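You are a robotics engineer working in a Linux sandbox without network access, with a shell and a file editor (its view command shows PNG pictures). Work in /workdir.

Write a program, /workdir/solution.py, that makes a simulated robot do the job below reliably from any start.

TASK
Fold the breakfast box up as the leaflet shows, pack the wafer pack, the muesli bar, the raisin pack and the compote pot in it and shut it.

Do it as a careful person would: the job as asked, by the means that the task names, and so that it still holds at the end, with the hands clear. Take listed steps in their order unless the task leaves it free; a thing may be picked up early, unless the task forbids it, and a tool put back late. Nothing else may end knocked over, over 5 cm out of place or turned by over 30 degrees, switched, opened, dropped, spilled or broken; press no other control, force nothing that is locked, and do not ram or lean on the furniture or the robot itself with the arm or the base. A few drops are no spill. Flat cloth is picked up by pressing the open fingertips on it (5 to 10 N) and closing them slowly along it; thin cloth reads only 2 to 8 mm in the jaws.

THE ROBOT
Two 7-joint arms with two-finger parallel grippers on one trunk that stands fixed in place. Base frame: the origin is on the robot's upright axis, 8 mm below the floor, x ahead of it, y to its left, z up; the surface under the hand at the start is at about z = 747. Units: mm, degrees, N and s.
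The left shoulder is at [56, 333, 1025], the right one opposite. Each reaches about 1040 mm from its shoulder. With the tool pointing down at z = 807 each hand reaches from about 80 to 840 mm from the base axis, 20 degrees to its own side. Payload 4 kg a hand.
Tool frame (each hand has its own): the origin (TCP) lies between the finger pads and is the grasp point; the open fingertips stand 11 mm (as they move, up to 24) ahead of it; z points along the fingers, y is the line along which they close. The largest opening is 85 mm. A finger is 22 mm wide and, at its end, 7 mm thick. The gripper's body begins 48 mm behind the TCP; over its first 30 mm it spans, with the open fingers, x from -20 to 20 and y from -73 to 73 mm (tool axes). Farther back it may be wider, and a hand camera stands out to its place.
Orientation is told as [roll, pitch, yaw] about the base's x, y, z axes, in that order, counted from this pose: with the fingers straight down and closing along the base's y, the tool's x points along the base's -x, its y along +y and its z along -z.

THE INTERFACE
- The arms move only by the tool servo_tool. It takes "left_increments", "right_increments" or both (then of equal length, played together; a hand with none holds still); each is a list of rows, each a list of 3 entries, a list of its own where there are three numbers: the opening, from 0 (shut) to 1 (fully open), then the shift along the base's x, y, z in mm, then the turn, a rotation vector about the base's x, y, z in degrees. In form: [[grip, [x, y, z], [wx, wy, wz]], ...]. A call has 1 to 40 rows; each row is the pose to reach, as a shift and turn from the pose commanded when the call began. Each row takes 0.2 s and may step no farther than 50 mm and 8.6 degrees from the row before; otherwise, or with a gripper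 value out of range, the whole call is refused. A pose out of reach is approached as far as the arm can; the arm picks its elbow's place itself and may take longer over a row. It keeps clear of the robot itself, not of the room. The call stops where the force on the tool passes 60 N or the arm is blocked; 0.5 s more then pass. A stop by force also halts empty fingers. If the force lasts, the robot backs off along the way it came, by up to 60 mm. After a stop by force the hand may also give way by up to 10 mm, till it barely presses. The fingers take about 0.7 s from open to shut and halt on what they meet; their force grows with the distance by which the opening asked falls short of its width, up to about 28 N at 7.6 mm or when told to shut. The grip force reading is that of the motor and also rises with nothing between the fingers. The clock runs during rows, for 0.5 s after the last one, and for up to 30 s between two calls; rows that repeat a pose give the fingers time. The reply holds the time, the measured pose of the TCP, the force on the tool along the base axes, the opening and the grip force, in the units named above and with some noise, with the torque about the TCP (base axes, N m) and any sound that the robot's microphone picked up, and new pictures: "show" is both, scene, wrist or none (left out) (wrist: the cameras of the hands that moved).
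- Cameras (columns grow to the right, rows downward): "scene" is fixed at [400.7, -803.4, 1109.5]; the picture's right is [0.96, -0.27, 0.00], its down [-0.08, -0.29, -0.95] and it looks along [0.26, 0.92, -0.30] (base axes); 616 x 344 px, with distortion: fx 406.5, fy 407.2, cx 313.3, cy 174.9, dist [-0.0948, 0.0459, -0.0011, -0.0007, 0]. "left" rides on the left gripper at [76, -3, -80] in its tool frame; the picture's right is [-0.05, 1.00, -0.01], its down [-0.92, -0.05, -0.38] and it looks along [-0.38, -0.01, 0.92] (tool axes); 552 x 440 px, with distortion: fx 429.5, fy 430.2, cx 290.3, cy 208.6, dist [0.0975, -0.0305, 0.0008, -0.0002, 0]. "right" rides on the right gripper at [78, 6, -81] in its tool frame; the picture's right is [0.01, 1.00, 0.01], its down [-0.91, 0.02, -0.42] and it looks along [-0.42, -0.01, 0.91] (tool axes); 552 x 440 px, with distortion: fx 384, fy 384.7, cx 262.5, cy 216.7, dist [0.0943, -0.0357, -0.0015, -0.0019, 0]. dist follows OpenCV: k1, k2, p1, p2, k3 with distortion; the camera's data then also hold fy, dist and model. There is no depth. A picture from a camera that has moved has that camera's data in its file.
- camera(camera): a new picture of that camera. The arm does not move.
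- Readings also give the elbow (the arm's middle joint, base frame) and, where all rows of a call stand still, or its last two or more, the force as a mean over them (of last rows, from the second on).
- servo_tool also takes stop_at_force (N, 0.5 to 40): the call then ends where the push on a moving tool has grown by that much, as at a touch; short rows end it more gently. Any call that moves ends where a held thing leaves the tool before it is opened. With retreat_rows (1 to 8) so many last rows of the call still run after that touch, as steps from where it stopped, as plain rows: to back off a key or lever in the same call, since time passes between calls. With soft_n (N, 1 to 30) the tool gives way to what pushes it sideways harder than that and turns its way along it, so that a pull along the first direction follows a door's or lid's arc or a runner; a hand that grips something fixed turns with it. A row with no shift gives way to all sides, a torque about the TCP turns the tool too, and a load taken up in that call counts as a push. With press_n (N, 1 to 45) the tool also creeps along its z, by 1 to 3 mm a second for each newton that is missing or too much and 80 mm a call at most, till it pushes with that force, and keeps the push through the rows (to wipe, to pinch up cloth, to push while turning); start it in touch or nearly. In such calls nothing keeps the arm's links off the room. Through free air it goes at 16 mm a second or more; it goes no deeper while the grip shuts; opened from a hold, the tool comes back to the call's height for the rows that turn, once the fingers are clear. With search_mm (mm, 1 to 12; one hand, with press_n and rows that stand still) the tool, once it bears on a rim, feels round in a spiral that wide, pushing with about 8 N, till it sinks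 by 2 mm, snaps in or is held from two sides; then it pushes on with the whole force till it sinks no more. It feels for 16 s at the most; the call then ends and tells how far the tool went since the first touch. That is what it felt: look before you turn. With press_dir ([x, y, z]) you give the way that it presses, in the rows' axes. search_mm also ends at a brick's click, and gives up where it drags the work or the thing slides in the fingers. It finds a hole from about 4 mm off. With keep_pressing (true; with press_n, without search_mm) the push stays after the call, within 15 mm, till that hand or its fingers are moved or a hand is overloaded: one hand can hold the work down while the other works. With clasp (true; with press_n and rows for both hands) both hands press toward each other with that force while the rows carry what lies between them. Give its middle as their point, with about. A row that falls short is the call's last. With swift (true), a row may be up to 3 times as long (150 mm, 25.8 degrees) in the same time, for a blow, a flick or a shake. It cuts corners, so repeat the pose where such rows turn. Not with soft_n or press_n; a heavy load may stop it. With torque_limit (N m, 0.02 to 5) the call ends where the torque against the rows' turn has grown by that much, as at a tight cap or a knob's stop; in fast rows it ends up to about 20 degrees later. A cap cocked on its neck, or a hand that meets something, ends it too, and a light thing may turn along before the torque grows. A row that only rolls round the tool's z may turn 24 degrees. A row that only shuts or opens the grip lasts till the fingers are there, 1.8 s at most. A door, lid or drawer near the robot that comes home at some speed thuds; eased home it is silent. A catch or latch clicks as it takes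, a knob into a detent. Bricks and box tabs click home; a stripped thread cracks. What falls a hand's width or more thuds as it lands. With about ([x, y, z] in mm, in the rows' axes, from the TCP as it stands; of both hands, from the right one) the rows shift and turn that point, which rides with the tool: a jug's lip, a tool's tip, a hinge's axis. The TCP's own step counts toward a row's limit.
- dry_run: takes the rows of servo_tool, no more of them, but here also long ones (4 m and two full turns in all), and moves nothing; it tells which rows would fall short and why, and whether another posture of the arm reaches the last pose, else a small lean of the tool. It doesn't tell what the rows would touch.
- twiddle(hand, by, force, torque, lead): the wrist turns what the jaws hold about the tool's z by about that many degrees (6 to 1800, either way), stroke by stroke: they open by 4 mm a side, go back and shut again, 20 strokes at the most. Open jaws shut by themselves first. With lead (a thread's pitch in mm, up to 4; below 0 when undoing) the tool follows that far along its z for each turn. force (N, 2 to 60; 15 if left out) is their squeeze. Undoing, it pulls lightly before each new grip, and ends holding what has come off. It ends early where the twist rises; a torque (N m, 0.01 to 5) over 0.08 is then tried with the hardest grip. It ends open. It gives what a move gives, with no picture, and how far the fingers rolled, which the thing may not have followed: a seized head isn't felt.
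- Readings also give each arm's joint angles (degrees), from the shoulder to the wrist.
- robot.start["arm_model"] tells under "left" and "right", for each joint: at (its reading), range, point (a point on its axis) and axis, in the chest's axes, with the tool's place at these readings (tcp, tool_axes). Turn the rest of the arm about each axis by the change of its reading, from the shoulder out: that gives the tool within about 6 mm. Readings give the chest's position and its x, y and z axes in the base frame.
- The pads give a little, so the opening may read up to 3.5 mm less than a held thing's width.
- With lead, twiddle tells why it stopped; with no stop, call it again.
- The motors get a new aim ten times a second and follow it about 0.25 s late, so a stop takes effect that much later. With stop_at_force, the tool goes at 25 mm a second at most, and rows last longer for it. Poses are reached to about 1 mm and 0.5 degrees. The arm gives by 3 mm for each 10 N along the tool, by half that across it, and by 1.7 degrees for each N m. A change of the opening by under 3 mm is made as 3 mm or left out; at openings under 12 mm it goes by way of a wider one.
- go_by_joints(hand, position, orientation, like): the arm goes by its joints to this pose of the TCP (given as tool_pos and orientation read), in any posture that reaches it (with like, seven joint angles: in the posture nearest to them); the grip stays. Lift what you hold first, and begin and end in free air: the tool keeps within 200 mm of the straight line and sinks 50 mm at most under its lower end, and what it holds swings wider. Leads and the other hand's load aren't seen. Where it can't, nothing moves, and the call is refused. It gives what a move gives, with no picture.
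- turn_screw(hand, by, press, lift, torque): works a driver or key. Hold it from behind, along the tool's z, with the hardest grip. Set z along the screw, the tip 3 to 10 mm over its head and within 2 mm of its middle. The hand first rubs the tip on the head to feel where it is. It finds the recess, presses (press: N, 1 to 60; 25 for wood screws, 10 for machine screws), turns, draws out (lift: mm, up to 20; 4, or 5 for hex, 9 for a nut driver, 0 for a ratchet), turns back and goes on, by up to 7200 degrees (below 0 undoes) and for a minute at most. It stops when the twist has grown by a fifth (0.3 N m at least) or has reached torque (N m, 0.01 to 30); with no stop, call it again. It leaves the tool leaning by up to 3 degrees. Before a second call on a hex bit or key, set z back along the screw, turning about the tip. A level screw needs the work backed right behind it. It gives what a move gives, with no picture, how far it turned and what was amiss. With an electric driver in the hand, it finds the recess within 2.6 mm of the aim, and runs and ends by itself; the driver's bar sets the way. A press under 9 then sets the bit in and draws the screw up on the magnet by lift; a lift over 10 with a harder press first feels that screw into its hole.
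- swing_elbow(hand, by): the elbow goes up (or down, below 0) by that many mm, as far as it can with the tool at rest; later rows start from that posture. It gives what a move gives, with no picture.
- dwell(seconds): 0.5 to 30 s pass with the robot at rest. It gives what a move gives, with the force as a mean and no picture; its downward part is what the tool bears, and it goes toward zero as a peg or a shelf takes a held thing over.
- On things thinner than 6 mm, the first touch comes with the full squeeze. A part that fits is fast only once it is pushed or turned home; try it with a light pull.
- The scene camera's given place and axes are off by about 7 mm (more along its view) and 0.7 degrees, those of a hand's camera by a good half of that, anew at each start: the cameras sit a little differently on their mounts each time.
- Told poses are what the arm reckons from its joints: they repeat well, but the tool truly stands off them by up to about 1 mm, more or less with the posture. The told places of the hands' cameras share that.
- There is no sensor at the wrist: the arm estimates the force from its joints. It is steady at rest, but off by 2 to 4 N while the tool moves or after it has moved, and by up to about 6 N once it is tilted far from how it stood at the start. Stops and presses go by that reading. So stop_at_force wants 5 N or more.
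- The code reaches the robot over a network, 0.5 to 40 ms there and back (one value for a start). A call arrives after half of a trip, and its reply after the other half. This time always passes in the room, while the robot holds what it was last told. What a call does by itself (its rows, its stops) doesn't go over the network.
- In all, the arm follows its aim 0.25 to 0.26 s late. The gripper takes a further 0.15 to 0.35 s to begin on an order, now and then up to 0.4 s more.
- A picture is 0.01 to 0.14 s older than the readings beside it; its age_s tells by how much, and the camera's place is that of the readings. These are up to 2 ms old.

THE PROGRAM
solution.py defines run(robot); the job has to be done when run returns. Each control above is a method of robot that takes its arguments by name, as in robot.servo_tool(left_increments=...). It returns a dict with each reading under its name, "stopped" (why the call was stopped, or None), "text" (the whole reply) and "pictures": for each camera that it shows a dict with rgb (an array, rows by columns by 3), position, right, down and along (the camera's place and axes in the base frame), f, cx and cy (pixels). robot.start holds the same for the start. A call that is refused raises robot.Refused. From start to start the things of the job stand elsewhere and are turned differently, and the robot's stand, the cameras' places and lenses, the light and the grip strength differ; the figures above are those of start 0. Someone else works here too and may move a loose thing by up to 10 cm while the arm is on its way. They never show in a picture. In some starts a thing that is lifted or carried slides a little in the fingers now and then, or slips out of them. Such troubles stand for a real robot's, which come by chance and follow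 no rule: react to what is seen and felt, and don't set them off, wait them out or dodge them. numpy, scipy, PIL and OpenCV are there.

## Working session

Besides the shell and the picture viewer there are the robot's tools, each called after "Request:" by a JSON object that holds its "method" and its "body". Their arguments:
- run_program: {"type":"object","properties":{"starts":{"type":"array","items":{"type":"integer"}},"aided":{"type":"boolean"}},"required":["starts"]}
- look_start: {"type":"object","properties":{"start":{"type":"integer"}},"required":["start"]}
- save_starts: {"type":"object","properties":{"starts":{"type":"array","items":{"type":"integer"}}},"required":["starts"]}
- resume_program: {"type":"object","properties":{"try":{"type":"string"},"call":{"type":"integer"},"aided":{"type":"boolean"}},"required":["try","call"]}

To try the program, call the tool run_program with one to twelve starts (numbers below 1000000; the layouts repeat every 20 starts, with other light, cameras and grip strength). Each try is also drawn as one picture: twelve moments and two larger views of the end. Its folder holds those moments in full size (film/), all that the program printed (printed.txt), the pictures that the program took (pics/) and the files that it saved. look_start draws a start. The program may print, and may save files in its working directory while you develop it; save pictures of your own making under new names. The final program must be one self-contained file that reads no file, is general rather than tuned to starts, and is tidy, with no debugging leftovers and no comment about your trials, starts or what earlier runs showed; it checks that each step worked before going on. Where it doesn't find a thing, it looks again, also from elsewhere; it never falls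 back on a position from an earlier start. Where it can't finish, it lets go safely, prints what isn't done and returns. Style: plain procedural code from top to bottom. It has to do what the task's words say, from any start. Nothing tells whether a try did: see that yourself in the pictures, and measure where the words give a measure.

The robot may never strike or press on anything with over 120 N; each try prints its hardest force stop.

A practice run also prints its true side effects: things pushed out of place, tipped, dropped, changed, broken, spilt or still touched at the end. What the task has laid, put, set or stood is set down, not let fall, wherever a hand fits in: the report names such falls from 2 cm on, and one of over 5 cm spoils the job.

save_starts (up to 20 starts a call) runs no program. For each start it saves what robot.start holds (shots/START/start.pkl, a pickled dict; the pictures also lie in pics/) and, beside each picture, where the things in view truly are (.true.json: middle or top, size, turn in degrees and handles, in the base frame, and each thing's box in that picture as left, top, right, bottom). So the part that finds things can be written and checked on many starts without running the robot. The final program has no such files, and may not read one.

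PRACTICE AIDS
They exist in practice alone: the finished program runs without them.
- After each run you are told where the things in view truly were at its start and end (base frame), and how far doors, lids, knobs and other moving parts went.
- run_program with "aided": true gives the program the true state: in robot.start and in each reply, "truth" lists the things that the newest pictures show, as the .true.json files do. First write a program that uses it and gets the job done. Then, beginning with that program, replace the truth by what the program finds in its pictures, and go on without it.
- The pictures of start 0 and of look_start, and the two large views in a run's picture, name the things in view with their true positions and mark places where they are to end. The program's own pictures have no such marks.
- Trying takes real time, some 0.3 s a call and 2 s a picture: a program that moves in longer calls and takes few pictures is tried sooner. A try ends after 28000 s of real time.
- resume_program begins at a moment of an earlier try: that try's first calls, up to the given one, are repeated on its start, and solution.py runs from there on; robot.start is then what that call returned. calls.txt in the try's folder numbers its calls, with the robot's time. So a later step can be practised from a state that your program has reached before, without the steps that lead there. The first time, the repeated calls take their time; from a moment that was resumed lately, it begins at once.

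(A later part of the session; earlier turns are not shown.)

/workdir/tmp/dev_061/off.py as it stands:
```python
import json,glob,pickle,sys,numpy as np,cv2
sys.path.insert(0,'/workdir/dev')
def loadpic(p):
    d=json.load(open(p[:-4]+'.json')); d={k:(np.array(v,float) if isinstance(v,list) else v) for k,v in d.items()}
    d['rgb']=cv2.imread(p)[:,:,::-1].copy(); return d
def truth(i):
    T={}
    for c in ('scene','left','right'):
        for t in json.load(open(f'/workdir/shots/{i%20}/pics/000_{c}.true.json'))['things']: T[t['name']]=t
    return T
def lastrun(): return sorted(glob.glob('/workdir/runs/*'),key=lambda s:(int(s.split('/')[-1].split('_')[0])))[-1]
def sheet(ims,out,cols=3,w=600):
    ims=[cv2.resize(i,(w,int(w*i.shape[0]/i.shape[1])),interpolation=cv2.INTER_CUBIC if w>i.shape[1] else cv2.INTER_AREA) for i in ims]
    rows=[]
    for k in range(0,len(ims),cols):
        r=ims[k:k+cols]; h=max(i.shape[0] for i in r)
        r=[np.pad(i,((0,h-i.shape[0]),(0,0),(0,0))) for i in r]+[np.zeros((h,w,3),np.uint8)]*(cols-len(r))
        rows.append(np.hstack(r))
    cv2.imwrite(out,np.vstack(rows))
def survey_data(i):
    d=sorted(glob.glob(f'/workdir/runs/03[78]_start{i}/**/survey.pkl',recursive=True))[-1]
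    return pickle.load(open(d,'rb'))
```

```bash
cd /workdir && ls runs/066_start200 runs/066_start200/pics | head -80; sed -n '/^def /p' dev/see.py dev/j1.py dev/j2.py
```

```text
runs/066_start200:
calls.txt
film
film.png
pics
printed.txt
solution.py

runs/066_start200/pics:
000_left.json
000_left.png
000_right.json
000_right.png
000_scene.json
000_scene.png
007_left.json
007_left.png
008_right.json
008_right.png
011_left.json
011_left.png
012_right.json
012_right.png
014_left.json
014_left.png
015_right.json
015_right.png
019_left.json
019_left.png
022_left.json
022_left.png
024_left.json
024_left.png
028_right.json
028_right.png
031_right.json
031_right.png
033_right.json
033_right.png
052_left.json
052_left.png
053_right.json
053_right.png
056_left.json
056_left.png
057_right.json
057_right.png
059_left.json
059_left.png
060_right.json
060_right.png
064_right.json
064_right.png
067_right.json
067_right.png
070_right.json
070_right.png
073_right.json
073_right.png
078_left.json
078_left.png
080_left.json
080_left.png
085_left.json
085_left.png
086_right.json
086_right.png
088_left.json
088_left.png
089_right.json
089_right.png
092_left.json
092_left.png
093_right.json
093_right.png
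096_right.json
096_right.png
099_right.json
099_right.png
102_right.json
def robot_balls(own):
def corrected(pic):
def prepared(pic, camera):
def take(camera):
def rays(pic, pixels):
def sample(image, pixels):
def level_grid(middle, half, cell, z):
def learn_table_tint(pics):
def tint(pic):
def learn_card_tint(pics):
def card_map(pic):
def set_box(x, y, yaw):
def world(points):
def in_box(points):
def folded(angles):
def draw_solids(shape, solids):
def outline_matches(pic, search):
def fit_box(pics, cameras=(), searches=(14, 6, 3), height=False):
def box_corners():
def rim_points(pic, names):
def measure(pic, name, least, most):
def search_box(pics, yaws):
def slopes_of(pic):
def contrast(pic, pixels, normals):
def to_map(points):
def over_table(pic, pixels):
def disc(radius):
def plain(pic):
def bare_beside(pics, grid, known):
def map_table(pics):
def near_edge(top):
def food_corners(name, place, floor=0.0):
def colour_map(pic, name):
def colour_spots(pics, name):
def food_marks(name, scale):
def edge_field(pic, grid, cell):
def fit_food(pics, name, spot, reach=34, floor=0.0):
def lean(degrees):
def tips_at(point, z=-W, x=U, opening=0.0):
def corner_at(point, way, z=-W, x=U, opening=0.0):
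def forced(hand, pose, force):
def jaws_at(end, v, w, tilt, opening, force=(0, 0, 0), finger=0):
def upright(yaw=0.0, pitch=0.0, roll=0.0):
def heading_of(pose):
def looking(hand, target, distance, axes):
def raised(pose, by, opening=None):
def shoulder(hand):
def in_reach(hand, pose):
def true_up(hand):
def travel(hand, pose, clear, **options):
def stand_back(*hands):
def look_round():
def look_from_behind(v, w):
def feel_table(hand):
def survey():
def spot_food(pics, name):
def close_up(name, place):
def find_food(name):
def obstacles(but):
def clearance(pose, points):
def choose_grasp(name, for_box, rolls=(0,)):
def pass_over(hand, pose, **options):
def squeeze(hand, name):
def grips(hand):
def grip_force(hand):
def pick_up(name, for_box):
def moved_with(pose, origin, goal, turn):
def release(hand):
def set_down(name, hand, grasp, goal, heading, floor=0.0):
def footprint(box, rectangles):
def work_place():
def park(name):
def put_by(hand):
def make_room():
def slide_blank():
def look_at_box(end, v, *crease):
def angle_of(name, least, most, end, v):
def hold(end, v, force, tilt=25):
def lift_off(by):
def keep_hold():
def unhold(end, v):
def mind_table_edge(point, margin):
def raise_edge(hand, hinge, out, along, radius, x, push, lift, rest=0.0, shut=True):
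def crease(end, name, middle, along, x, wanted, seconds):
def fold_ear(end, side):
def fold_sides_and_ears():
def right_sides():
def raise_front_wall():
def roll_front_wall():
def fold_front_wall():
def fold_wings_and_flap():
def lift_lid():
def push_back_wall_up():
def take_front_wall():
def leave_front_wall():
def lid_is_up():
def raise_lid():
def see_packed(name):
def shove(name, side):
def draw_box_to(place):
def draw_aside(name):
def fetch(name):
def pack(name, u, face, along):
def pack_food():
def tuck_lid_in():
def stands_out(pic):
def is_shut():
def shut_lid():
def let_go():
def run(robot):
```

View /workdir/runs/066_start200/film.png

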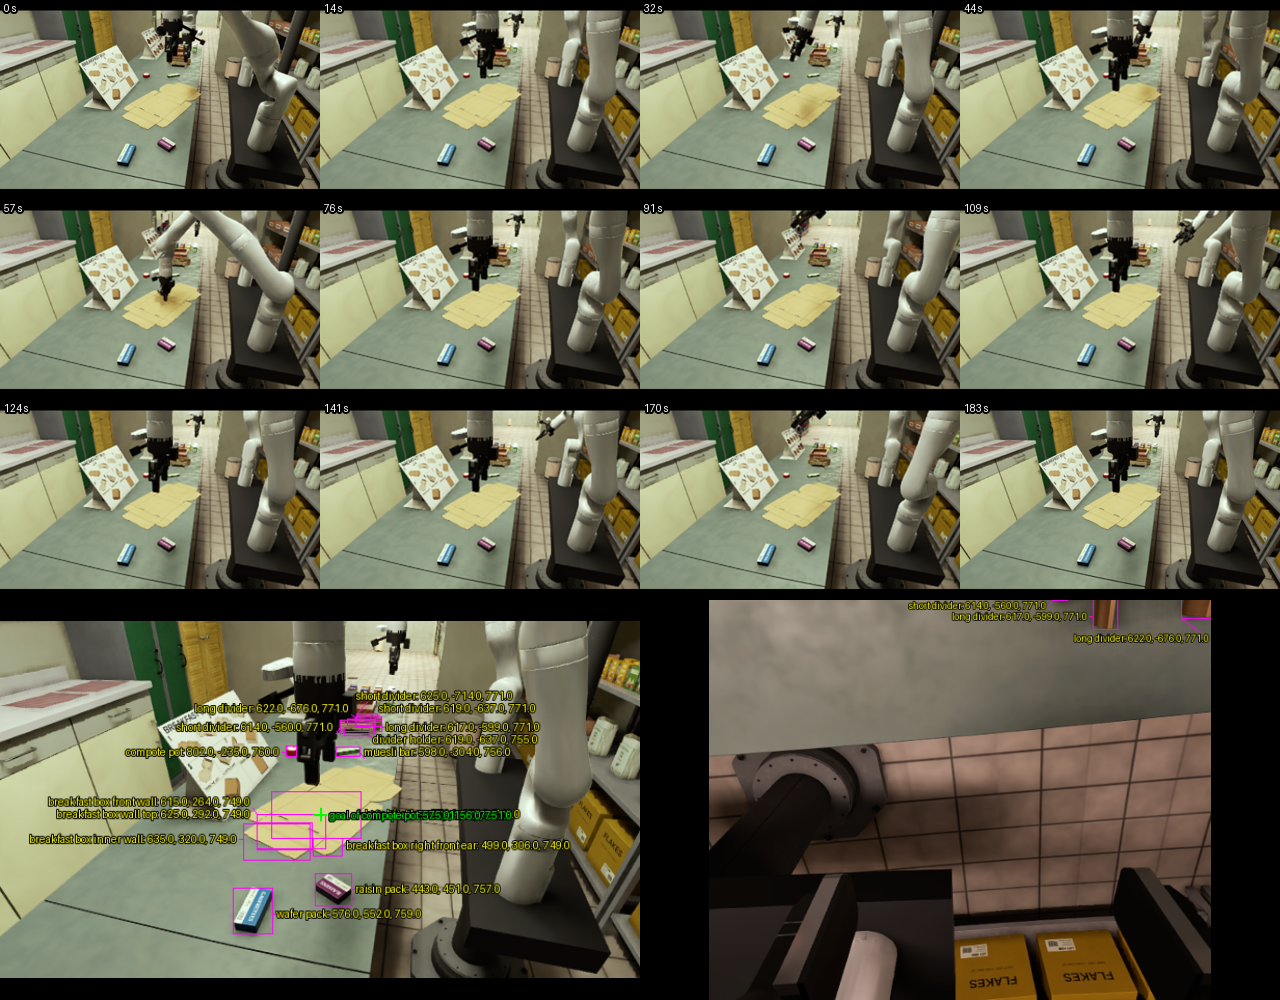

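```bash
cd /workdir && cat dev/see.py
```

```text
# ---------------------------------------------------------------- pictures

def robot_balls(own):
    """Balls (centre, radius) that cover both arms as they stand; of the hand own, just the fingers."""
    balls = []
    for hand in HANDS:
        tcp, axes = told_pose(S["last"], hand)
        opening = min(85.0, S["last"][hand + "_opening"])
        local = [(0, s * (opening / 2 + out), tip_reach(opening) - back, r) for s in (-1, 1)
                 for out, back, r in ((5, 5, 15), (6, 16, 15), (7, 28, 15), (16, 48, 26), (18, 70, 28))]
        if hand != own:
            local += [(0, 0, -z, 52) for z in range(80, 320, 33)] + [(78, y, -95, 36) for y in (-30, 0, 30)] + [(-45, 0, -95, 36)]
            wrist, elbow = tcp - WRIST * axes[:, 2], np.array(S["last"][hand + "_elbow"], float)
            balls += [(*(wrist + (elbow - wrist) * t), 62) for t in np.linspace(0, 1, 9)]
        balls += [(*(tcp + axes @ b[:3]), b[3]) for b in local]
    return np.array(balls)


def corrected(pic):
    """The picture with its camera shifted (mm) and turned (mrad), in the camera's own axes, as it was found to sit."""
    (position, axes), fix = pic["told"], S["fix"][pic["camera"]]
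    right, down, along = cv2.Rodrigues(np.asarray(fix[3:], float) / 1000)[0] @ axes
    return {**pic, "position": position + fix[:3] @ axes, "right": right, "down": down, "along": along}


def prepared(pic, camera):
    axes = np.array([pic["right"], pic["down"], pic["along"]], float)
    pic = {**pic, "camera": camera, "told": (np.array(pic["position"], float), axes)}
    rgb = cv2.GaussianBlur(pic["rgb"].astype(np.float32), (0, 0), 0.7) + 12
    r, g, b = np.log(rgb).transpose(2, 0, 1)
    pic["tint"], pic["light"] = np.dstack([r - b, g - (r + b) / 2]), np.log(rgb.mean(2))
    rows, cols = r.shape
    grid = np.dstack(np.meshgrid(np.arange(1.5, cols, 4), np.arange(1.5, rows, 4)))
    balls = robot_balls(camera)
    to_ball = balls[:, :3] - pic["told"][0]
    far = np.linalg.norm(to_ball, axis=1)
    hit = rays(pic, grid.reshape(-1, 2)) @ to_ball.T > np.sqrt(np.maximum(far ** 2 - balls[:, 3] ** 2, 1))
    pic["open"] = cv2.resize((~hit.any(1)).reshape(grid.shape[:2]).astype(np.float32), (cols, rows))
    pic["open"][[0, 1, -2, -1]] = pic["open"][:, [0, 1, -2, -1]] = 0
    return corrected(pic)


def take(camera):
    return prepared(S["robot"].camera(camera=camera)["pictures"][camera], camera)


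def rays(pic, pixels):
    matrix = np.array([[pic["f"], 0, pic["cx"]], [0, pic.get("fy", pic["f"]), pic["cy"]], [0, 0, 1]], float)
    flat = cv2.undistortPoints(np.asarray(pixels, float)[:, None], matrix, np.array(pic.get("dist", np.zeros(5)), float))[:, 0]
    out = np.c_[flat, np.ones(len(flat))] @ np.array([pic["right"], pic["down"], pic["along"]], float)
    return out / np.linalg.norm(out, axis=1, keepdims=True)


def sample(image, pixels):
    pixels = np.asarray(pixels, np.float32)
    if pixels.ndim == 2:
        return sample(image, pixels[None])[0]
    return cv2.remap(image, pixels[..., 0], pixels[..., 1], cv2.INTER_LINEAR, borderValue=0)


def level_grid(middle, half, cell, z):
    xs, ys = (middle[k] + np.arange(-half[k], half[k] + cell / 2, cell) for k in (0, 1))
    return np.dstack([*np.meshgrid(xs, ys, indexing="ij"), np.full((len(xs), len(ys)), z)])


def learn_table_tint(pics):
    """The commonest tint on the work top, for each camera: all colours are told against it."""
    grid = level_grid((600, 0), (220, 560), 5, S["table"])
    for camera in {p["camera"] for p in pics}:
        tints = []
        for pic in (p for p in pics if p["camera"] == camera):
            pixels = project(pic, grid)
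            tints.append(sample(cv2.blur(pic["tint"], (3, 3)), pixels)[(sample(pic["open"], pixels) > 0.99) & (sample(pic["light"], pixels) > 4.2)])
        tints = np.vstack(tints)
        tints = tints[tints[:, 0] < np.percentile(tints[:, 0], 15) + 0.15]
        S["grey"][camera] = np.median(tints, 0)


def tint(pic):
    return pic["tint"] - S["grey"][pic["camera"]].astype(np.float32)


def learn_card_tint(pics):
    for camera in HANDS:
        warm = []
        for pic in (corrected(p) for p in pics if p["camera"] == camera):
            card = draw_solids(pic["light"].shape, [project(pic, world(c)) for c in folded({}).values()])
            warm.append(tint(pic)[..., 0][card * pic["open"] > 0.9])
        S["brown"][camera] = np.median(np.concatenate(warm))


def card_map(pic):
    """About 1 on brown card and 0 on the table."""
    warm, green = tint(pic).transpose(2, 0, 1)
    return np.clip(np.minimum(warm / S["brown"].get(pic["camera"], 0.34), 1.15) - 6 * np.maximum(np.abs(green - 0.15 * warm) - 0.12, 0), 0, None).astype(np.float32)


# ---------------------------------------------------------------- the box

def set_box(x, y, yaw):
    """The box frame: u away from the robot, v toward the front wall, w up from the table."""
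    v = np.array([-np.sin(np.radians(yaw)), np.cos(np.radians(yaw)), 0])
    S["box"] = np.array([x, y, yaw], float)
    S["origin"], S["axes"] = np.array([x, y, S["table"]]), np.column_stack([np.cross(v, W) * np.sign(v[1] or 1), v, W])
    S["front"], S["back"] = HANDS if v[1] >= 0 else HANDS[::-1]


def world(points):
    return S["origin"] + np.asarray(points, float) @ S["axes"].T


def in_box(points):
    return (np.asarray(points, float) - S["origin"]) @ S["axes"]


def folded(angles):
    """For each panel its corners in the box frame: first those of the outer face, then those of the inner."""
    frames, corners = {None: (np.eye(3), np.zeros(3))}, {}
    for name, (parent, out, at, outline) in PANELS.items():
        turn, shift = frames[parent]
        if angles.get(name):
            step, pivot = rot(np.cross(out, W), angles[name]), out * at + 1.5 * W
            turn, shift = turn @ step, shift + turn @ (pivot - step @ pivot)
        frames[name] = turn, shift
        corners[name] = np.array([(*p, w) for w in (0, 3) for p in outline]) @ turn.T + shift
    return corners


def draw_solids(shape, solids):
    mask = np.zeros(shape, np.float32)
    for pixels in solids:
        cv2.fillConvexPoly(mask, cv2.convexHull(np.round(np.clip(pixels, -2000, 2000) * 16).astype(np.int32)), 1, shift=4)
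    return mask


def outline_matches(pic, search):
    """Points of the box's outline, each with the pixel nearby where the card really ends and the normal; and how many are in view."""
    mask = draw_solids(pic["light"].shape, [project(pic, world(c)) for c in folded(S["angles"]).values()])
    weights, pixels, normals = rim_points(pic, PANELS)
    steps = np.arange(-search - 3, search + 3.1, 0.5)
    lines = pixels[:, None] + steps[:, None] * normals[:, None]
    beyond = pixels[:, None] + np.array([2, 3, 5, 8])[:, None] * normals[:, None]
    seen = (sample(mask, beyond).max(1) < 0.5) & (sample(pic["open"], lines).min(1) > 0.9)
    mean = cv2.blur(sample(card_map(pic), lines), (5, 1))
    inner, outer = mean[:, 3:-9], mean[:, 9:-3]
    drop = inner - outer
    k = np.clip((drop * (1 - 0.3 * (steps[6:-6] / search) ** 2)).argmax(1), 1, drop.shape[1] - 2)
    i = np.arange(len(k))
    a, b, c = drop[i, k - 1], drop[i, k], drop[i, k + 1]
    offset = steps[k + 6] + 0.5 * np.clip((c - a) / (2 * np.maximum(2 * b - a - c, 1e-3)), -1, 1)
    good = seen & (b > 0.3) & (outer[i, k] < 0.5)
    return weights[good], (pixels + offset[:, None] * normals)[good], normals[good], (good | seen & over_table(pic, pixels)).sum()


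def fit_box(pics, cameras=(), searches=(14, 6, 3), height=False):
    """Fits the box's place and its loose creases to its outline; also the mounts of these cameras and the table's height if asked.
    Gives the share of the outline that was found where it should be, or 0 if too little of it is in view."""
    loose = [name for name, angle in S["angles"].items() if abs(angle) > 3 and name not in S["locked"]]
    expected = np.r_[S["box"], S["table"], [S["angles"][name] for name in loose], np.zeros(6 * len(cameras))]
    stiff = np.r_[0.1, 0.1, 0.3, 0.1, [0.3] * len(loose), [0.6, 0.6, 0.6, 0.3, 0.3, 0.3] * len(cameras)]
    x = np.concatenate([expected[:4 + len(loose)], *[S["fix"][c] for c in cameras]])

    def misses(x):
        S["table"] = x[3] if height else expected[3]
        set_box(*x[:3])
        S["angles"].update(zip(loose, x[4:]))
        S["fix"].update(zip(cameras, x[4 + len(loose):].reshape(-1, 6).copy()))
        corners = box_corners()
        return np.concatenate([((project(corrected(p), m[0] @ corners) - m[1]) * m[2]).sum(1) for p, m in zip(pics, matches)])

    for search in searches:
        matches = [outline_matches(corrected(p), search) for p in pics]
        if sum(len(m[0]) for m in matches) < 25:
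            return 0.0
        for _ in range(4):
            slopes = np.column_stack([misses(x + 0.01 * e) for e in np.eye(len(x))])
            off = misses(x)
            weight = 1 / np.sqrt(1 + (off / (search / 5)) ** 2)
            slopes = np.vstack([(slopes - off[:, None]) / 0.01 * weight[:, None], np.diag(stiff)])
            x = x - np.linalg.lstsq(slopes, np.r_[off * weight, stiff * (x - expected)], rcond=None)[0]
        off = misses(x)
    doubt = np.sqrt(np.diag(np.linalg.inv(slopes.T @ slopes))[:3]) * [1, 1, 2.5]
    return (doubt.max() < 1 or bool(cameras)) * (np.abs(off) < 1.5).sum() / sum(m[3] for m in matches)


def box_corners():
    return world(np.vstack(list(folded(S["angles"]).values())))


def rim_points(pic, names):
    """Points round these panels' outlines in the picture: as weights on the box's corners, as pixels, and the outward normals."""
    corners = box_corners()
    flat, each = project(pic, corners).astype(np.float32), np.eye(len(corners))
    weights, ways, first = [], [], 0
    for name, (*_, outline) in PANELS.items():
        ring = first + cv2.convexHull(flat[first:first + 2 * len(outline)], returnPoints=False)[:, 0]
        first += 2 * len(outline)
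        for a, b in zip(ring, np.roll(ring, -1)) if name in names else ():
            n = int(np.linalg.norm(corners[b] - corners[a]) / 5)
            weights.append(each[a] + np.outer((np.arange(n) + 0.5) / max(n, 1), each[b] - each[a]))
            ways.append(np.tile(unit(corners[b] - corners[a]), (n, 1)))
    weights = np.vstack(weights)
    pixels = project(pic, weights @ corners)
    way = project(pic, weights @ corners + np.vstack(ways)) - pixels
    return weights, pixels, way[:, ::-1] * [1, -1] / (np.linalg.norm(way, axis=1, keepdims=True) + 1e-9)


def measure(pic, name, least, most):
    """The angle of that panel's crease at which its outline, with all that hangs on it, lies best on the picture's edges
    and on the dashes that the flutes make along a cut."""
    names, card, scores = [name], card_map(pic), {}
    for other, (parent, *_) in PANELS.items():
        names += [other] * (parent in names)
    for angle in np.arange(least, most, 1.0):
        S["angles"][name] = angle
        _, pixels, normals = rim_points(pic, names)
        edge = np.max([contrast(pic, pixels + k * normals, normals) for k in (-1.5, -0.5, 0.5)], 0)
        flutes = contrast(pic, pixels - 2 * normals, normals[:, ::-1] * [1, -1])
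        fits = (np.minimum(edge / 0.08, 1) + np.minimum(flutes / 0.04, 1)) * (sample(card, pixels - 2.5 * normals) > 0.4) - 0.5
        scores[angle] = (fits * sample(pic["open"], pixels)).sum()
    S["angles"][name] = max(scores, key=scores.get)
    return S["angles"][name]


def search_box(pics, yaws):
    """Puts the box where its shadow, as each camera would cast it on the table, covers the card best."""
    cell, (x0, y0, _) = 5, S["box"]
    grid = level_grid((x0, y0), (650, 750), cell, S["table"])
    maps = []
    for pic in pics:
        pixels = project(pic, grid)
        maps.append(sample((2 * np.clip(2 * card_map(pic) - 0.5, 0, 1) - 1) * pic["open"], pixels))
    best, solids = (-np.inf, None), folded(S["angles"]).values()
    for yaw in yaws:
        set_box(x0, y0, yaw)
        score = 0
        for pic, seen in zip(pics, maps) if any(S["angles"].values()) else [(pics[0], np.clip(sum(maps), -1, 1))]:
            eye = pic["position"] - S["origin"]
            cast = [eye + (c @ S["axes"].T - eye) * eye[2] / np.maximum(eye[2] - c[:, 2:], 20) for c in solids]
            mask = draw_solids((161, 161), [c[:, 1::-1] / cell + 80 for c in cast])
            pattern = 2.5 * mask - 1.5 * cv2.dilate(mask, np.ones((9, 9))) - 0.6 * cv2.erode(mask, np.ones((13, 13)))
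            score = score + cv2.matchTemplate(seen, pattern, cv2.TM_CCORR)
        i, j = np.unravel_index(score.argmax(), score.shape)
        best = max(best, (score[i, j], (*grid[i + 80, j + 80, :2], yaw)))
    set_box(*best[1])


# ---------------------------------------------------------------- the table

def slopes_of(pic):
    """Slopes of the three colours along the picture's columns and rows, as shares of the brightness thereabouts."""
    if "slopes" not in pic:
        rgb = cv2.GaussianBlur(pic["rgb"].astype(np.float32), (0, 0), 0.8)
        level = cv2.GaussianBlur(rgb.mean(2), (0, 0), 8)[..., None] + 20
        pic["slopes"] = [cv2.Sobel(rgb, cv2.CV_32F, *d, scale=1 / 8) / level for d in ((1, 0), (0, 1))]
    return pic["slopes"]


def contrast(pic, pixels, normals):
    across, down = slopes_of(pic)
    return np.linalg.norm(sample(across, pixels) * normals[..., :1] + sample(down, pixels) * normals[..., 1:], axis=-1) / 1.7


def to_map(points):
    return ((np.asarray(points, float)[..., :2] - MAP_CORNER) / MAP_CELL)[..., ::-1]


def over_table(pic, pixels):
    """Which of these pixels have the work top behind them, as far as it is mapped."""
    if "top" not in S:
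        return np.ones(len(pixels), bool)
    sight = rays(pic, pixels)
    spots = pic["position"] + sight * (S["table"] - pic["position"][2]) / np.minimum(sight[:, 2:], -0.05)
    return sample(S["top"].astype(np.float32), to_map(spots)) > 0.9


def disc(radius):
    n = 2 * int(round(radius / MAP_CELL)) + 1
    return cv2.getStructuringElement(cv2.MORPH_ELLIPSE, (n, n))


def plain(pic):
    """Pixels that show nothing but smooth table."""
    smooth = np.hypot(*[cv2.GaussianBlur(s.mean(2), (0, 0), 0.7) for s in slopes_of(pic)]) < 0.022
    return smooth & (np.linalg.norm(cv2.blur(tint(pic), (5, 5)), axis=2) < 0.1)


def bare_beside(pics, grid, known):
    """The cells of bare table that join up with the known ones."""
    top = np.zeros_like(known)
    for pic in pics:
        bare = sample(plain(pic) * pic["open"], project(pic, grid)) > 0.9
        labels = cv2.connectedComponents(cv2.erode(bare.astype(np.uint8), disc(10)))[1]
        beside = np.bincount(labels[known > 0], minlength=labels.max() + 1) > 30
        top |= cv2.dilate((beside[labels] & (labels > 0)).astype(np.uint8), disc(14))
    return top


def map_table(pics):
    """Maps the work top round the flat blank (top), all beyond its near edge (inside), and its other borders (fence)."""
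    grid = level_grid(MAP_CORNER + MAP_HALF, MAP_HALF, MAP_CELL, S["table"])
    blank = draw_solids(grid.shape[:2], [to_map(world(c)) for c in folded({}).values()]).astype(np.uint8)
    top = bare_beside(pics, grid, cv2.dilate(blank, disc(26)))
    point, normal = S["edge"] = near_edge(top)
    depth = (grid - point) @ normal
    seamless = [{**{k: v for k, v in p.items() if k != "slopes"}, "rgb": cv2.medianBlur(p["rgb"], 15)} for p in pics]
    top |= bare_beside(seamless, grid, cv2.erode(top, disc(20))) * (np.abs(grid[..., 1]) > 400)
    top = cv2.morphologyEx(np.pad(top | cv2.dilate(blank, disc(10)), 40), cv2.MORPH_CLOSE, disc(60))[40:-40, 40:-40]
    S["inside"], S["top"] = depth > 0, (top > 0) & (depth > 0)
    border = grid[(top > cv2.erode(top, disc(2))) & (depth > 60)][::8]
    S["fence"] = np.vstack([border + w * W for w in range(20, 260, 40)])


def near_edge(top):
    """The table's near edge as a point and the normal into the table."""
    columns = np.flatnonzero(top.any(0))
    rim = MAP_CORNER + MAP_CELL * np.c_[top.argmax(0)[columns], columns]
    best = (-np.inf,)
    for angle in np.radians(np.arange(-30, 30, 0.5)):
        depth = rim @ [np.cos(angle), np.sin(angle)]
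        for at in np.percentile(depth, [5, 15, 30, 45]):
            best = max(best, ((np.abs(depth - at) < 5).sum() - (depth < at - 15).sum(), at, angle))
    normal = np.array([np.cos(best[2]), np.sin(best[2]), 0])
    return best[1] * normal, normal


# ---------------------------------------------------------------- the food

def food_corners(name, place, floor=0.0):
    """place: x, y, the heading of its length in degrees, length, width, height."""
    x, y, yaw, length, width, height = place
    if name == POT:
        ring = [(np.cos(a) * width / 2, np.sin(a) * width / 2) for a in np.arange(20) * np.pi / 10]
    else:
        ring = [(a * length / 2, b * width / 2) for a, b in ((1, 1), (-1, 1), (-1, -1), (1, -1))]
    return np.array([(*p, w) for w in (0, height) for p in ring]) @ rot(W, yaw).T + [x, y, S["table"] + floor]


def colour_map(pic, name):
    warm, green = tint(pic).transpose(2, 0, 1)
    off = np.abs((np.degrees(np.arctan2(green, warm)) - FOOD[name][1] + 180) % 360 - 180)
    strength = np.clip((np.hypot(warm, green) - 0.1) / 0.2, 0, 1) * np.clip((24 - off) / 8, 0, 1)
    return (strength * (pic["light"] > 3.6) * pic["open"]).astype(np.float32)


def colour_spots(pics, name):
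    """Up to three places on the table where the pictures show this food's colour."""
    grid = level_grid(MAP_CORNER + MAP_HALF, MAP_HALF, 4, S["table"] + FOOD[name][0][2])
    seen = [cv2.GaussianBlur(sample(colour_map(p, name), project(p, grid)), (0, 0), 3.5) for p in pics]
    on_top = sample(cv2.dilate(S["top"].astype(np.float32), np.ones((41, 41))), to_map(grid))
    score = (np.max(seen, 0) + 0.2 * np.sum(seen, 0)) * (0.25 + 0.75 * on_top)
    spots = []
    while len(spots) < 3 and score.max() > 0.05:
        spots.append(grid[np.unravel_index(score.argmax(), score.shape)])
        score[np.linalg.norm(grid - spots[-1], axis=2) < 80] = 0
    return spots


def food_marks(name, scale):
    """Points along the rim of the food's top and of its white label, with their normals; and points on its coloured part."""
    length, width, _ = np.array(FOOD[name][0]) * scale
    if name == POT:
        normals = np.exp(2j * np.pi * np.arange(200) / 200)
        return np.r_[0.5 * normals, 0.39 * normals] * width, np.r_[normals, normals], 0.445 * width * normals
    along, across = np.arange(-length / 2, length / 2, 0.5), 1j * np.arange(-width / 2, width / 2, 0.25)
    points = np.concatenate([along + 1j * k * width for k in (-0.5, -0.1, 0.5)] + [across + k * length for k in (-0.5, 0.5)])
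    return points, np.where(np.arange(len(points)) < 3 * len(along), 1j, 1), np.r_[along, along + 0.42j * width]


def edge_field(pic, grid, cell):
    """The direction of the edges on this grid, as complex numbers of twice the angle and a size below 1."""
    pixels = project(pic, grid)
    rgb = sample(cv2.GaussianBlur(pic["rgb"].astype(np.float32), (0, 0), 0.5 * cell), pixels)
    level = cv2.GaussianBlur(rgb.mean(2), (0, 0), 6 / cell)[..., None] + 20
    slope = (cv2.Sobel(rgb, cv2.CV_32F, 0, 1) + 1j * cv2.Sobel(rgb, cv2.CV_32F, 1, 0)) / (8 * cell * level)
    return (slope ** 2).mean(2) / ((np.abs(slope) ** 2).mean(2) + 0.04 ** 2)


def fit_food(pics, name, spot, reach=34, floor=0.0):
    """The food's likeliest place within reach of spot, and how well its edges and colour fit there (0 to about 1)."""
    size = np.array(FOOD[name][0])
    best = (0.0, spot[0], spot[1], 0.0, 1.0)
    for cell, reach, yaws, scales in ((2.0, reach, range(0, 360, 4), (-0.045, 0, 0.045)), (0.8, 4, range(-3, 4), np.arange(-3, 4) * 0.015)):
        n = int((np.hypot(*size[:2]) * 0.55 + 2) / cell)
        grid = level_grid(best[1:3], [cell * (n + int(reach / cell))] * 2, cell, S["table"] + floor + size[2])
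        seen, count = 0, np.zeros(grid.shape[:2])
        for pic in pics:
            shown = sample(cv2.erode(pic["open"], np.ones((5, 5))), project(pic, grid))
            if shown.mean() > 0.2:
                edges = edge_field(pic, grid, cell)
                seen = seen + np.dstack([edges.real, edges.imag, sample(colour_map(pic, name), project(pic, grid))]) * shown[..., None]
                count += shown
        if not count.any():
            return None, 0.0
        seen, tried = (seen / np.maximum(count, 1)[..., None]).astype(np.float32), []
        for scale in best[4] + np.array(scales):
            points, normals, coloured = food_marks(name, scale)
            for yaw in best[3] + np.array([0] if name == POT else yaws):
                turn, pattern = np.exp(1j * np.radians(yaw)), np.zeros((2 * n + 1, 2 * n + 1, 3), np.float32)
                twice = (normals * turn) ** 2
                for at, value in ((points * turn, np.c_[twice.real, twice.imag, 0 * twice.real]), (coloured * turn, np.array([0, 0, 0.3]))):
                    np.add.at(pattern, (np.round(at.real / cell).astype(int) + n, np.round(at.imag / cell).astype(int) + n), value / len(at))
                score = cv2.matchTemplate(seen, pattern, cv2.TM_CCORR)
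                i, j = np.unravel_index(score.argmax(), score.shape)
                tried.append((score[i, j], *grid[i + n, j + n, :2], yaw, scale))
        best = max(tried)
    return np.array([*best[1:4], *size[:2] * best[4], size[2]]), best[0]
```

```bash
cd /workdir && ./F look_round look_from_behind feel_table survey spot_food close_up find_food; cat dev/lab2.py
```

```text
def look_round():
    """Pictures of the whole work top, from several places high above it."""
    pics = []
    stand_back(*HANDS)
    for x, y, distance, pitch in ((560, 520, 520, 20), (760, 230, 600, 45), (480, 230, 570, 10)):
        move({h: looking(h, [x, y * np.sign(shoulder(h)[1]), S["table"]], distance, upright(0, pitch)) for h in HANDS}, step=42, turn=8.4)
        pics += [take(h) for h in HANDS]
    stand_back(*HANDS)
    return pics

def look_from_behind(v, w):
    """A picture of the box about that point, taken slantwise from its back."""
    hand = S["back"]
    travel(hand, looking(hand, world([0, v, w]), 480, tips_at([0, 0, 0], lean(-55) + 0.3 * U)[1]), 260)
    pic = take(hand)
    stand_back(hand)
    return pic

def feel_table(hand):
    """The table's height, by a touch on the middle of the blank."""
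    travel(hand, tips_at([0, -70, 22]), 120)
    if not move({hand: tips_at([0, -70, -15])}, step=2, stop_at_force=8)["stopped"]:
        raise RuntimeError("the table wasn't felt")
    height = S["cmd"][hand][0][2] - tip_reach(0) - 2.4
    move({hand: tips_at([0, -70, 60])})
    return height

def survey():
    for hand in HANDS:
        unwind(hand, (np.array([460, 1.2 * shoulder(hand)[1], 1060]), upright(), 85.0))
    for _ in range(3):
        pics = look_round()
        learn_table_tint(pics)
        set_box(560, 0, 0)
        search_box(pics, range(0, 360, 5))
        if fit_box(pics, cameras=HANDS, height=True) < 0.4:
            continue
        for end in ENDS:
            hand = S[ENDS[end]]
            for yaw, pitch in ((-80, 10), (0, 20), (80, 10)):
                move({hand: looking(hand, world([0, 115 * end - 75, 0]), 400, upright(yaw, pitch))}, step=42, turn=8.4)
                pics.append(take(hand))
            stand_back(hand)
        if fit_box(pics, cameras=HANDS, height=True) > 0.6:
            break
    else:
        raise RuntimeError("the flat box wasn't found")
    learn_card_tint(pics[-6:])
    heights = []
    for hand in HANDS:
        if in_reach(hand, tips_at([0, -70, 100])):
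            heights.append(feel_table(hand))
            stand_back(hand)
    S["table"] = min(heights, default=S["table"])
    set_box(*S["box"])
    fit_box(pics, cameras=HANDS, searches=(5, 3))
    pics = [corrected(p) for p in pics]
    map_table(pics)
    for name in FOOD:
        spot_food(pics, name)
    for name in FOOD:
        if name not in S["food"]:
            find_food(name)

def spot_food(pics, name):
    """Notes where these pictures show the food; gives the places that might be it, the likeliest first, if they don't."""
    fits = sorted((fit_food(pics, name, spot, 60) for spot in colour_spots(pics, name)), key=lambda f: -f[1])
    if fits and fits[0][1] > 0.7:
        S["food"][name] = fits[0][0]
    return [place for place, fit in fits if fit > 0.15]

def close_up(name, place):
    hand, target = HANDS[int(place[1] < 0)], np.array([*place[:2], S["table"]])
    out = (target - shoulder(hand))[:2]
    for yaw, pitch in ((0, np.clip((np.linalg.norm(out) - 350) / 8, 0, 45)), (30, 45)):
        if name not in S["food"]:
            travel(hand, looking(hand, target, 400, upright(np.degrees(np.arctan2(out[1], out[0])) + yaw, pitch)), 260)
            spot_food([take(hand)], name)
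    stand_back(hand)

def find_food(name):
    """Looks where the food was last seen, then under the raised lid, then all over the table."""
    stand_back(*HANDS)
    places = [S["food"].pop(name)] if name in S["food"] else []
    for _ in range(3):
        for place in places:
            if name not in S["food"]:
                close_up(name, place)
        if name not in S["food"] and S["angles"].get("back wall"):
            spot_food([look_from_behind(-110, 0)], name)
        if name in S["food"]:
            return
        places = spot_food(look_round(), name)
    raise RuntimeError(f"the {name} wasn't found")

import sys,time,zlib,types; sys.path.insert(0,'/workdir/dev')
from off import *
for f in ('core','see','j1','j2'): exec(compile(open(f'/workdir/dev/{f}.py').read(),f'/workdir/dev/{f}.py','exec'))
def state(run,stage):
    S.clear(); S.update(pickle.loads(zlib.decompress(open(f'/workdir/runs/{run}/state_{stage}.pkl','rb').read())))
def takes(run):
    out=[]
    with open(f'/workdir/runs/{run}/takes.pkl','rb') as f:
        while True:
            try: out.append(pickle.load(f))
            except EOFError: return out
def restore(t):
    import copy
    S.update(copy.deepcopy(t['S'])); S['last']=t['last']
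    if 'box' in S: set_box(*S['box'])
    p=dict(t['pic']); p['rgb']=cv2.imdecode(t['png'],1); p['position']=p['told'][0]; p['right'],p['down'],p['along']=p['told'][1]
    return prepared(p,t['camera'])
def draw_box(p,k=2,col=(0,0,255),im=None,only=None):
    im=cv2.resize(p['rgb'][:,:,::-1],None,fx=k,fy=k,interpolation=cv2.INTER_CUBIC) if im is None else im
    for n,c in folded(S['angles']).items():
        if only is None or n in only: cv2.polylines(im,[np.round(((project(p,world(c[len(c)//2:]))+.5)*k-.5)*16).clip(-1e5,1e5).astype(np.int32)],True,col,1,cv2.LINE_AA,4)
    return im
def true_name(n):
    far,near=('left','right') if S['front']=='left' else ('right','left')
    return 'breakfast box '+n.replace('far',far).replace('near',near).replace('wing','lid wing').replace('flap','lid flap')
def map_image():
    im=np.dstack([S['top']*150+S['inside']*40]*3).astype(np.uint8)
    if 'busy' in S: im[S['busy'],2]+=60
    for c in folded({}).values(): cv2.polylines(im,[to_map(world(c)).astype(np.int32)],True,(0,90,160),1)
    for n,p in S['food'].items(): cv2.fillConvexPoly(im,cv2.convexHull(to_map(food_corners(n,p)).astype(np.int32)),(255,0,0))
    for h in HANDS: cv2.circle(im,tuple(map(int,to_map(shoulder(h)))),330,(0,160,0),1)
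    return im[::-1,::-1].copy()
def show(pairs,cols=2,w=640,fit=True):
    ims=[]
    for run,call in pairs:
        state(run,'survey'); t=[t for t in takes(run) if t['call']==call][0]; p=restore(t)
        if fit: print(run,call,round(fit_box([p]),2),{k:round(v) for k,v in S['angles'].items()})
        im=draw_box(p); m=outline_matches(p,3)
        for q in m[1]: cv2.circle(im,tuple(map(int,q*2+.5)),2,(0,255,0),-1)
        im[cv2.resize(p['open'],None,fx=2,fy=2)<.5]//=2; ims.append(im)
    sheet(ims,'/workdir/tmp/a.png',cols,w)
```

```bash
cd /workdir && cat dev/off.py | head -60; python3 - <<'E'
import sys; sys.path.insert(0,'dev')
from off import *
import glob
fs=[f'runs/066_start200/pics/{n}_right.png' for n in ('008','012','015','064','067','070')]
sheet([cv2.imread(f) for f in fs],'/workdir/tmp/a.png',3,520)
E
```

```text
import json,glob,pickle,sys,numpy as np,cv2
sys.path.insert(0,'/workdir/dev')
def loadpic(p):
    d=json.load(open(p[:-4]+'.json')); d={k:(np.array(v,float) if isinstance(v,list) else v) for k,v in d.items()}
    d['rgb']=cv2.imread(p)[:,:,::-1].copy(); return d
def truth(i):
    T={}
    for c in ('scene','left','right'):
        for t in json.load(open(f'/workdir/shots/{i%20}/pics/000_{c}.true.json'))['things']: T[t['name']]=t
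    return T
def lastrun(): return sorted(glob.glob('/workdir/runs/*'),key=lambda s:(int(s.split('/')[-1].split('_')[0])))[-1]
def sheet(ims,out,cols=3,w=600):
    ims=[cv2.resize(i,(w,int(w*i.shape[0]/i.shape[1])),interpolation=cv2.INTER_CUBIC if w>i.shape[1] else cv2.INTER_AREA) for i in ims]
    rows=[]
    for k in range(0,len(ims),cols):
        r=ims[k:k+cols]; h=max(i.shape[0] for i in r)
        r=[np.pad(i,((0,h-i.shape[0]),(0,0),(0,0))) for i in r]+[np.zeros((h,w,3),np.uint8)]*(cols-len(r))
        rows.append(np.hstack(r))
    cv2.imwrite(out,np.vstack(rows))
def survey_data(i):
    d=sorted(glob.glob(f'/workdir/runs/03[78]_start{i}/**/survey.pkl',recursive=True))[-1]
    return pickle.load(open(d,'rb'))
```

View /workdir/tmp/a.png

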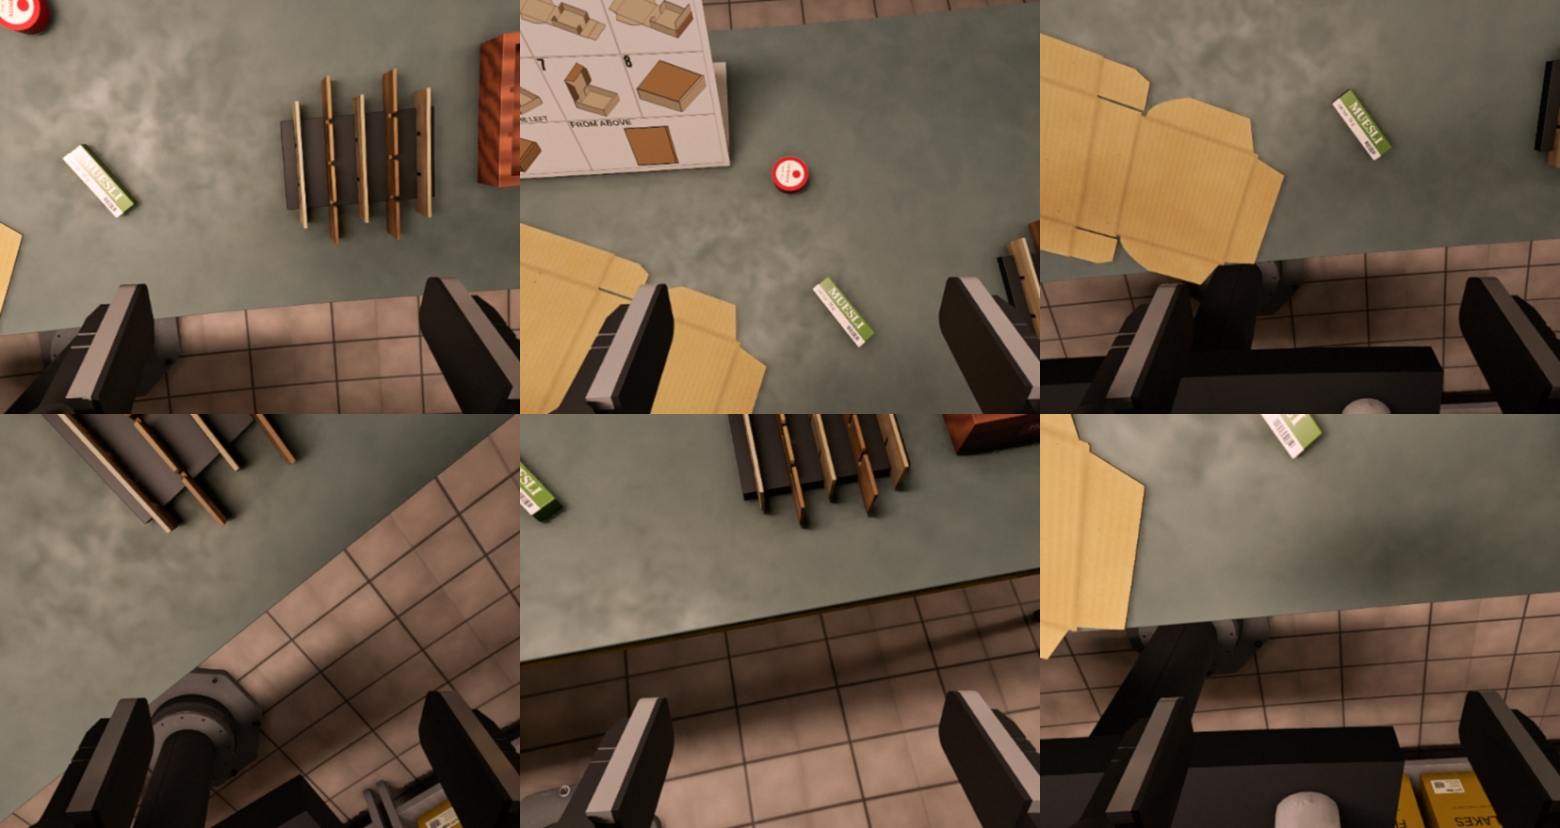

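```bash
cd /workdir && cp solution.py tmp/final_066.py && rm -rf tmp/dev_066 && cp -r dev tmp/dev_066 && ./M -u survey && cat dev/shim.py
```

```text
import pickle, base64, zlib, sys, types, traceback, time
SHORT={'right side':'Rs','left side':'Ls','right front ear':'Rfe','left front ear':'Lfe','right back ear':'Rbe','left back ear':'Lbe','front wall':'Fw','wall top':'Top','inner wall':'In','back wall':'Bw','lid':'Lid','right lid wing':'Rw','left lid wing':'Lw','lid flap':'Fl'}
D={'calls':0,'truth':{},'shown':{}}
def note(s): open('log.txt','a').write(s+'\n')
def r1(x): return np.round(np.asarray(x,float),1).tolist()
def flat_truth(reply):
    t=reply.get('truth',[])
    return t.get('things',t) if isinstance(t,dict) else t
def true_name(n):
    far,near=('left','right') if S['front']=='left' else ('right','left')
    return 'breakfast box '+n.replace('far',far).replace('near',near).replace('wing','lid wing').replace('flap','lid flap')
def where():
    f=sys._getframe(2); out=[]
    while f and f.f_code.co_name!='run':
        if not f.f_code.co_name.startswith(('_','<')) and f.f_code.co_name not in('move','take','travel','call','fits','angle_of'): out.append(f'{f.f_code.co_name}:{f.f_lineno-f.f_code.co_firstlineno}')
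        f=f.f_back
    return '<'.join(out[:2])
def changes(T):
    s=''
    for n,k in SHORT.items():
        t=T.get('breakfast box '+n)
        if t and abs(t['now']-D['shown'].get(k,0))>1.5: s+=f" {k}={t['now']:.0f}"; D['shown'][k]=t['now']
    b=T.get('breakfast box')
    if b and 'box' in S: s+=f" box{r1(in_box(b['centre'])-[0,0,1.5])} {(b['yaw']-S['box'][2])%360-180:.1f}"+(f" tilt{b['tilt']}" if b.get('tilt') else '')
    return s
def _wrap(robot):
    ns=types.SimpleNamespace(start=robot.start,Refused=robot.Refused)
    for name in ('servo_tool','camera','dry_run','go_by_joints','dwell','swing_elbow'):
        def call(_n=name,**kw):
            r=getattr(robot,_n)(**kw); D['calls']+=1
            if _n=='servo_tool' and 'left the tool' in (r['stopped'] or ''): note('!h '+where()+' '+r['stopped'][:200])
            if _n=='go_by_joints': note(f"j {where()} c{D['calls']} {kw['hand']} {S['last'][kw['hand']+'_joint angles']} > {r[kw['hand']+'_joint angles']} {r['stopped']}")
            if _n=='camera':
                D['new']={t['name']:t for t in flat_truth(r)}; D['truth'].update(D['new'])
            return r
        setattr(ns,name,call)
    return ns
_move,_take,_fit_box,_fit_food=move,take,fit_box,fit_food
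def move(paths,**k):
    r=_move(paths,**k); w=where(); s=f"m {w} c{D['calls']} t={r['time']:.0f}"
    if 'box' in S:
        for h in paths:
            p,a=told_pose(r,h); s+=f" {h[0]}{r1(in_box(p+a[:,2]*tip_reach(min(85,r[h+'_opening']))))} F{np.round(np.array(r[h+'_contact_force'])@S['axes']).astype(int).tolist()} o{r[h+'_opening']} g{r[h+'_grip_force']:.0f}"
    if WATCH and any(x in w for x in WATCH):
        T={}
        for c in ('scene',*paths): S['robot'].camera(camera=c); T.update(D['new'])
        s+=changes(T)
    note(s)
    for l in r['text'].split('\n'):
        if 'reach' in l or 'stopped in' in l or 'heard' in l: note(f'!! {w} '+l[:170])
    return r
def take(camera):
    if D.get('aided'):
        for c in ('scene',*HANDS):
            if c!=camera and 'look_at_box' in where() and EXTRA: S['robot'].camera(camera=c)
    p=_take(camera)
    if EXTRA and 'look_at_box' in where():
        for n in PANELS:
            t=D['truth'].get(true_name(n),{}).get('now')
            if t is not None and (abs(t)>2 or n in S['angles']): S['angles'][n]=t
    with open('takes.pkl','ab') as f:
        pickle.dump(dict(call=D['calls'],where=where(),camera=camera,truth=dict(D['truth']),new=list(D['new']),last={k:v for k,v in S['last'].items() if k not in('pictures','truth','text','arm_model')},
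            pic={k:v for k,v in p.items() if k in('f','fy','cx','cy','dist','told')},png=cv2.imencode('.png',p['rgb'])[1],S={k:S[k] for k in ('box','table','angles','locked','fix','grey','brown','food') if k in S}),f)
    return p
def fit_box(pics,*a,**k):
    q=_fit_box(pics,*a,**k)
    if k.get('searches')!=(14,6): note(f"b {where()} c{D['calls']} q={q:.2f} {r1(S['box'])}"+changes(D['truth']))
    return q
def fit_food(pics,name,*a,**k):
    pl,q=_fit_food(pics,name,*a,**k); t=D['truth'].get(name)
    if pl is not None and (q>.5 or 'spot' not in where()): note(f"f {where()} c{D['calls']} {name[:6]} q={q:.2f} {np.round(pl[:5]).astype(int).tolist()} uv{r1(in_box([*pl[:2],0])[:2])}"+(f" err {r1(pl[:2]-t['centre'][:2])} w{pl[4]-t['size'][1]:.1f}" if t else ''))
    return pl,q
_angle_of=angle_of
def angle_of(name,*a):
    v=_angle_of(name,*a); t=D['truth'].get(true_name(name),{}).get('now')
    note(f"a {where()} c{D['calls']} {name} {v:.0f} true {t}"); return v
_measure=measure
def measure(pic,name,*a):
    v=_measure(pic,name,*a)
    if name=='lid': note(f"a {where()} lid {v}")
    return v
_stands_out=stands_out
def stands_out(pic):
    v=_stands_out(pic); note(f"s {pic['camera']} out {v:.3f}"); return v
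def run(robot):
    robot=_wrap(robot); begin(robot); first=0; D['aided']='truth' in robot.start
    D['truth'].update({t['name']:t for t in flat_truth(robot.start)})
    steps=[f if callable(f) else f[0] for f in STEPS]
    if RESUME:
        st=pickle.loads(zlib.decompress(base64.b64decode(RESUME[1]))); D['calls']=st.pop('calls'); S.update(st); names=[f.__name__ for f in steps]; first=names.index(RESUME[0])+1 if RESUME[0] in names else 0
        set_box(*S['box'])
        if S.pop('stale',0): [resync(h) for h in HANDS]
    for f in steps[first:]:
        try: f()
        except Exception as e:
            note('XX '+f.__name__+' '+(repr(e) if isinstance(e,RuntimeError) else traceback.format_exc()[-700:])); return
        S['last']=robot.dwell(seconds=0.5)
        st={k:v for k,v in S.items() if k not in('robot','last')}; st['calls']=D['calls']
        st['start']={**S['start'],'pictures':{c:{k:v for k,v in p.items() if k!='rgb'} for c,p in S['start']['pictures'].items()}}
        open(f'state_{f.__name__}.pkl','wb').write(zlib.compress(pickle.dumps(st)))
        note(f"== {f.__name__} c{D['calls']} t={S['last']['time']:.0f}")
        if f.__name__==UNTIL: break
```

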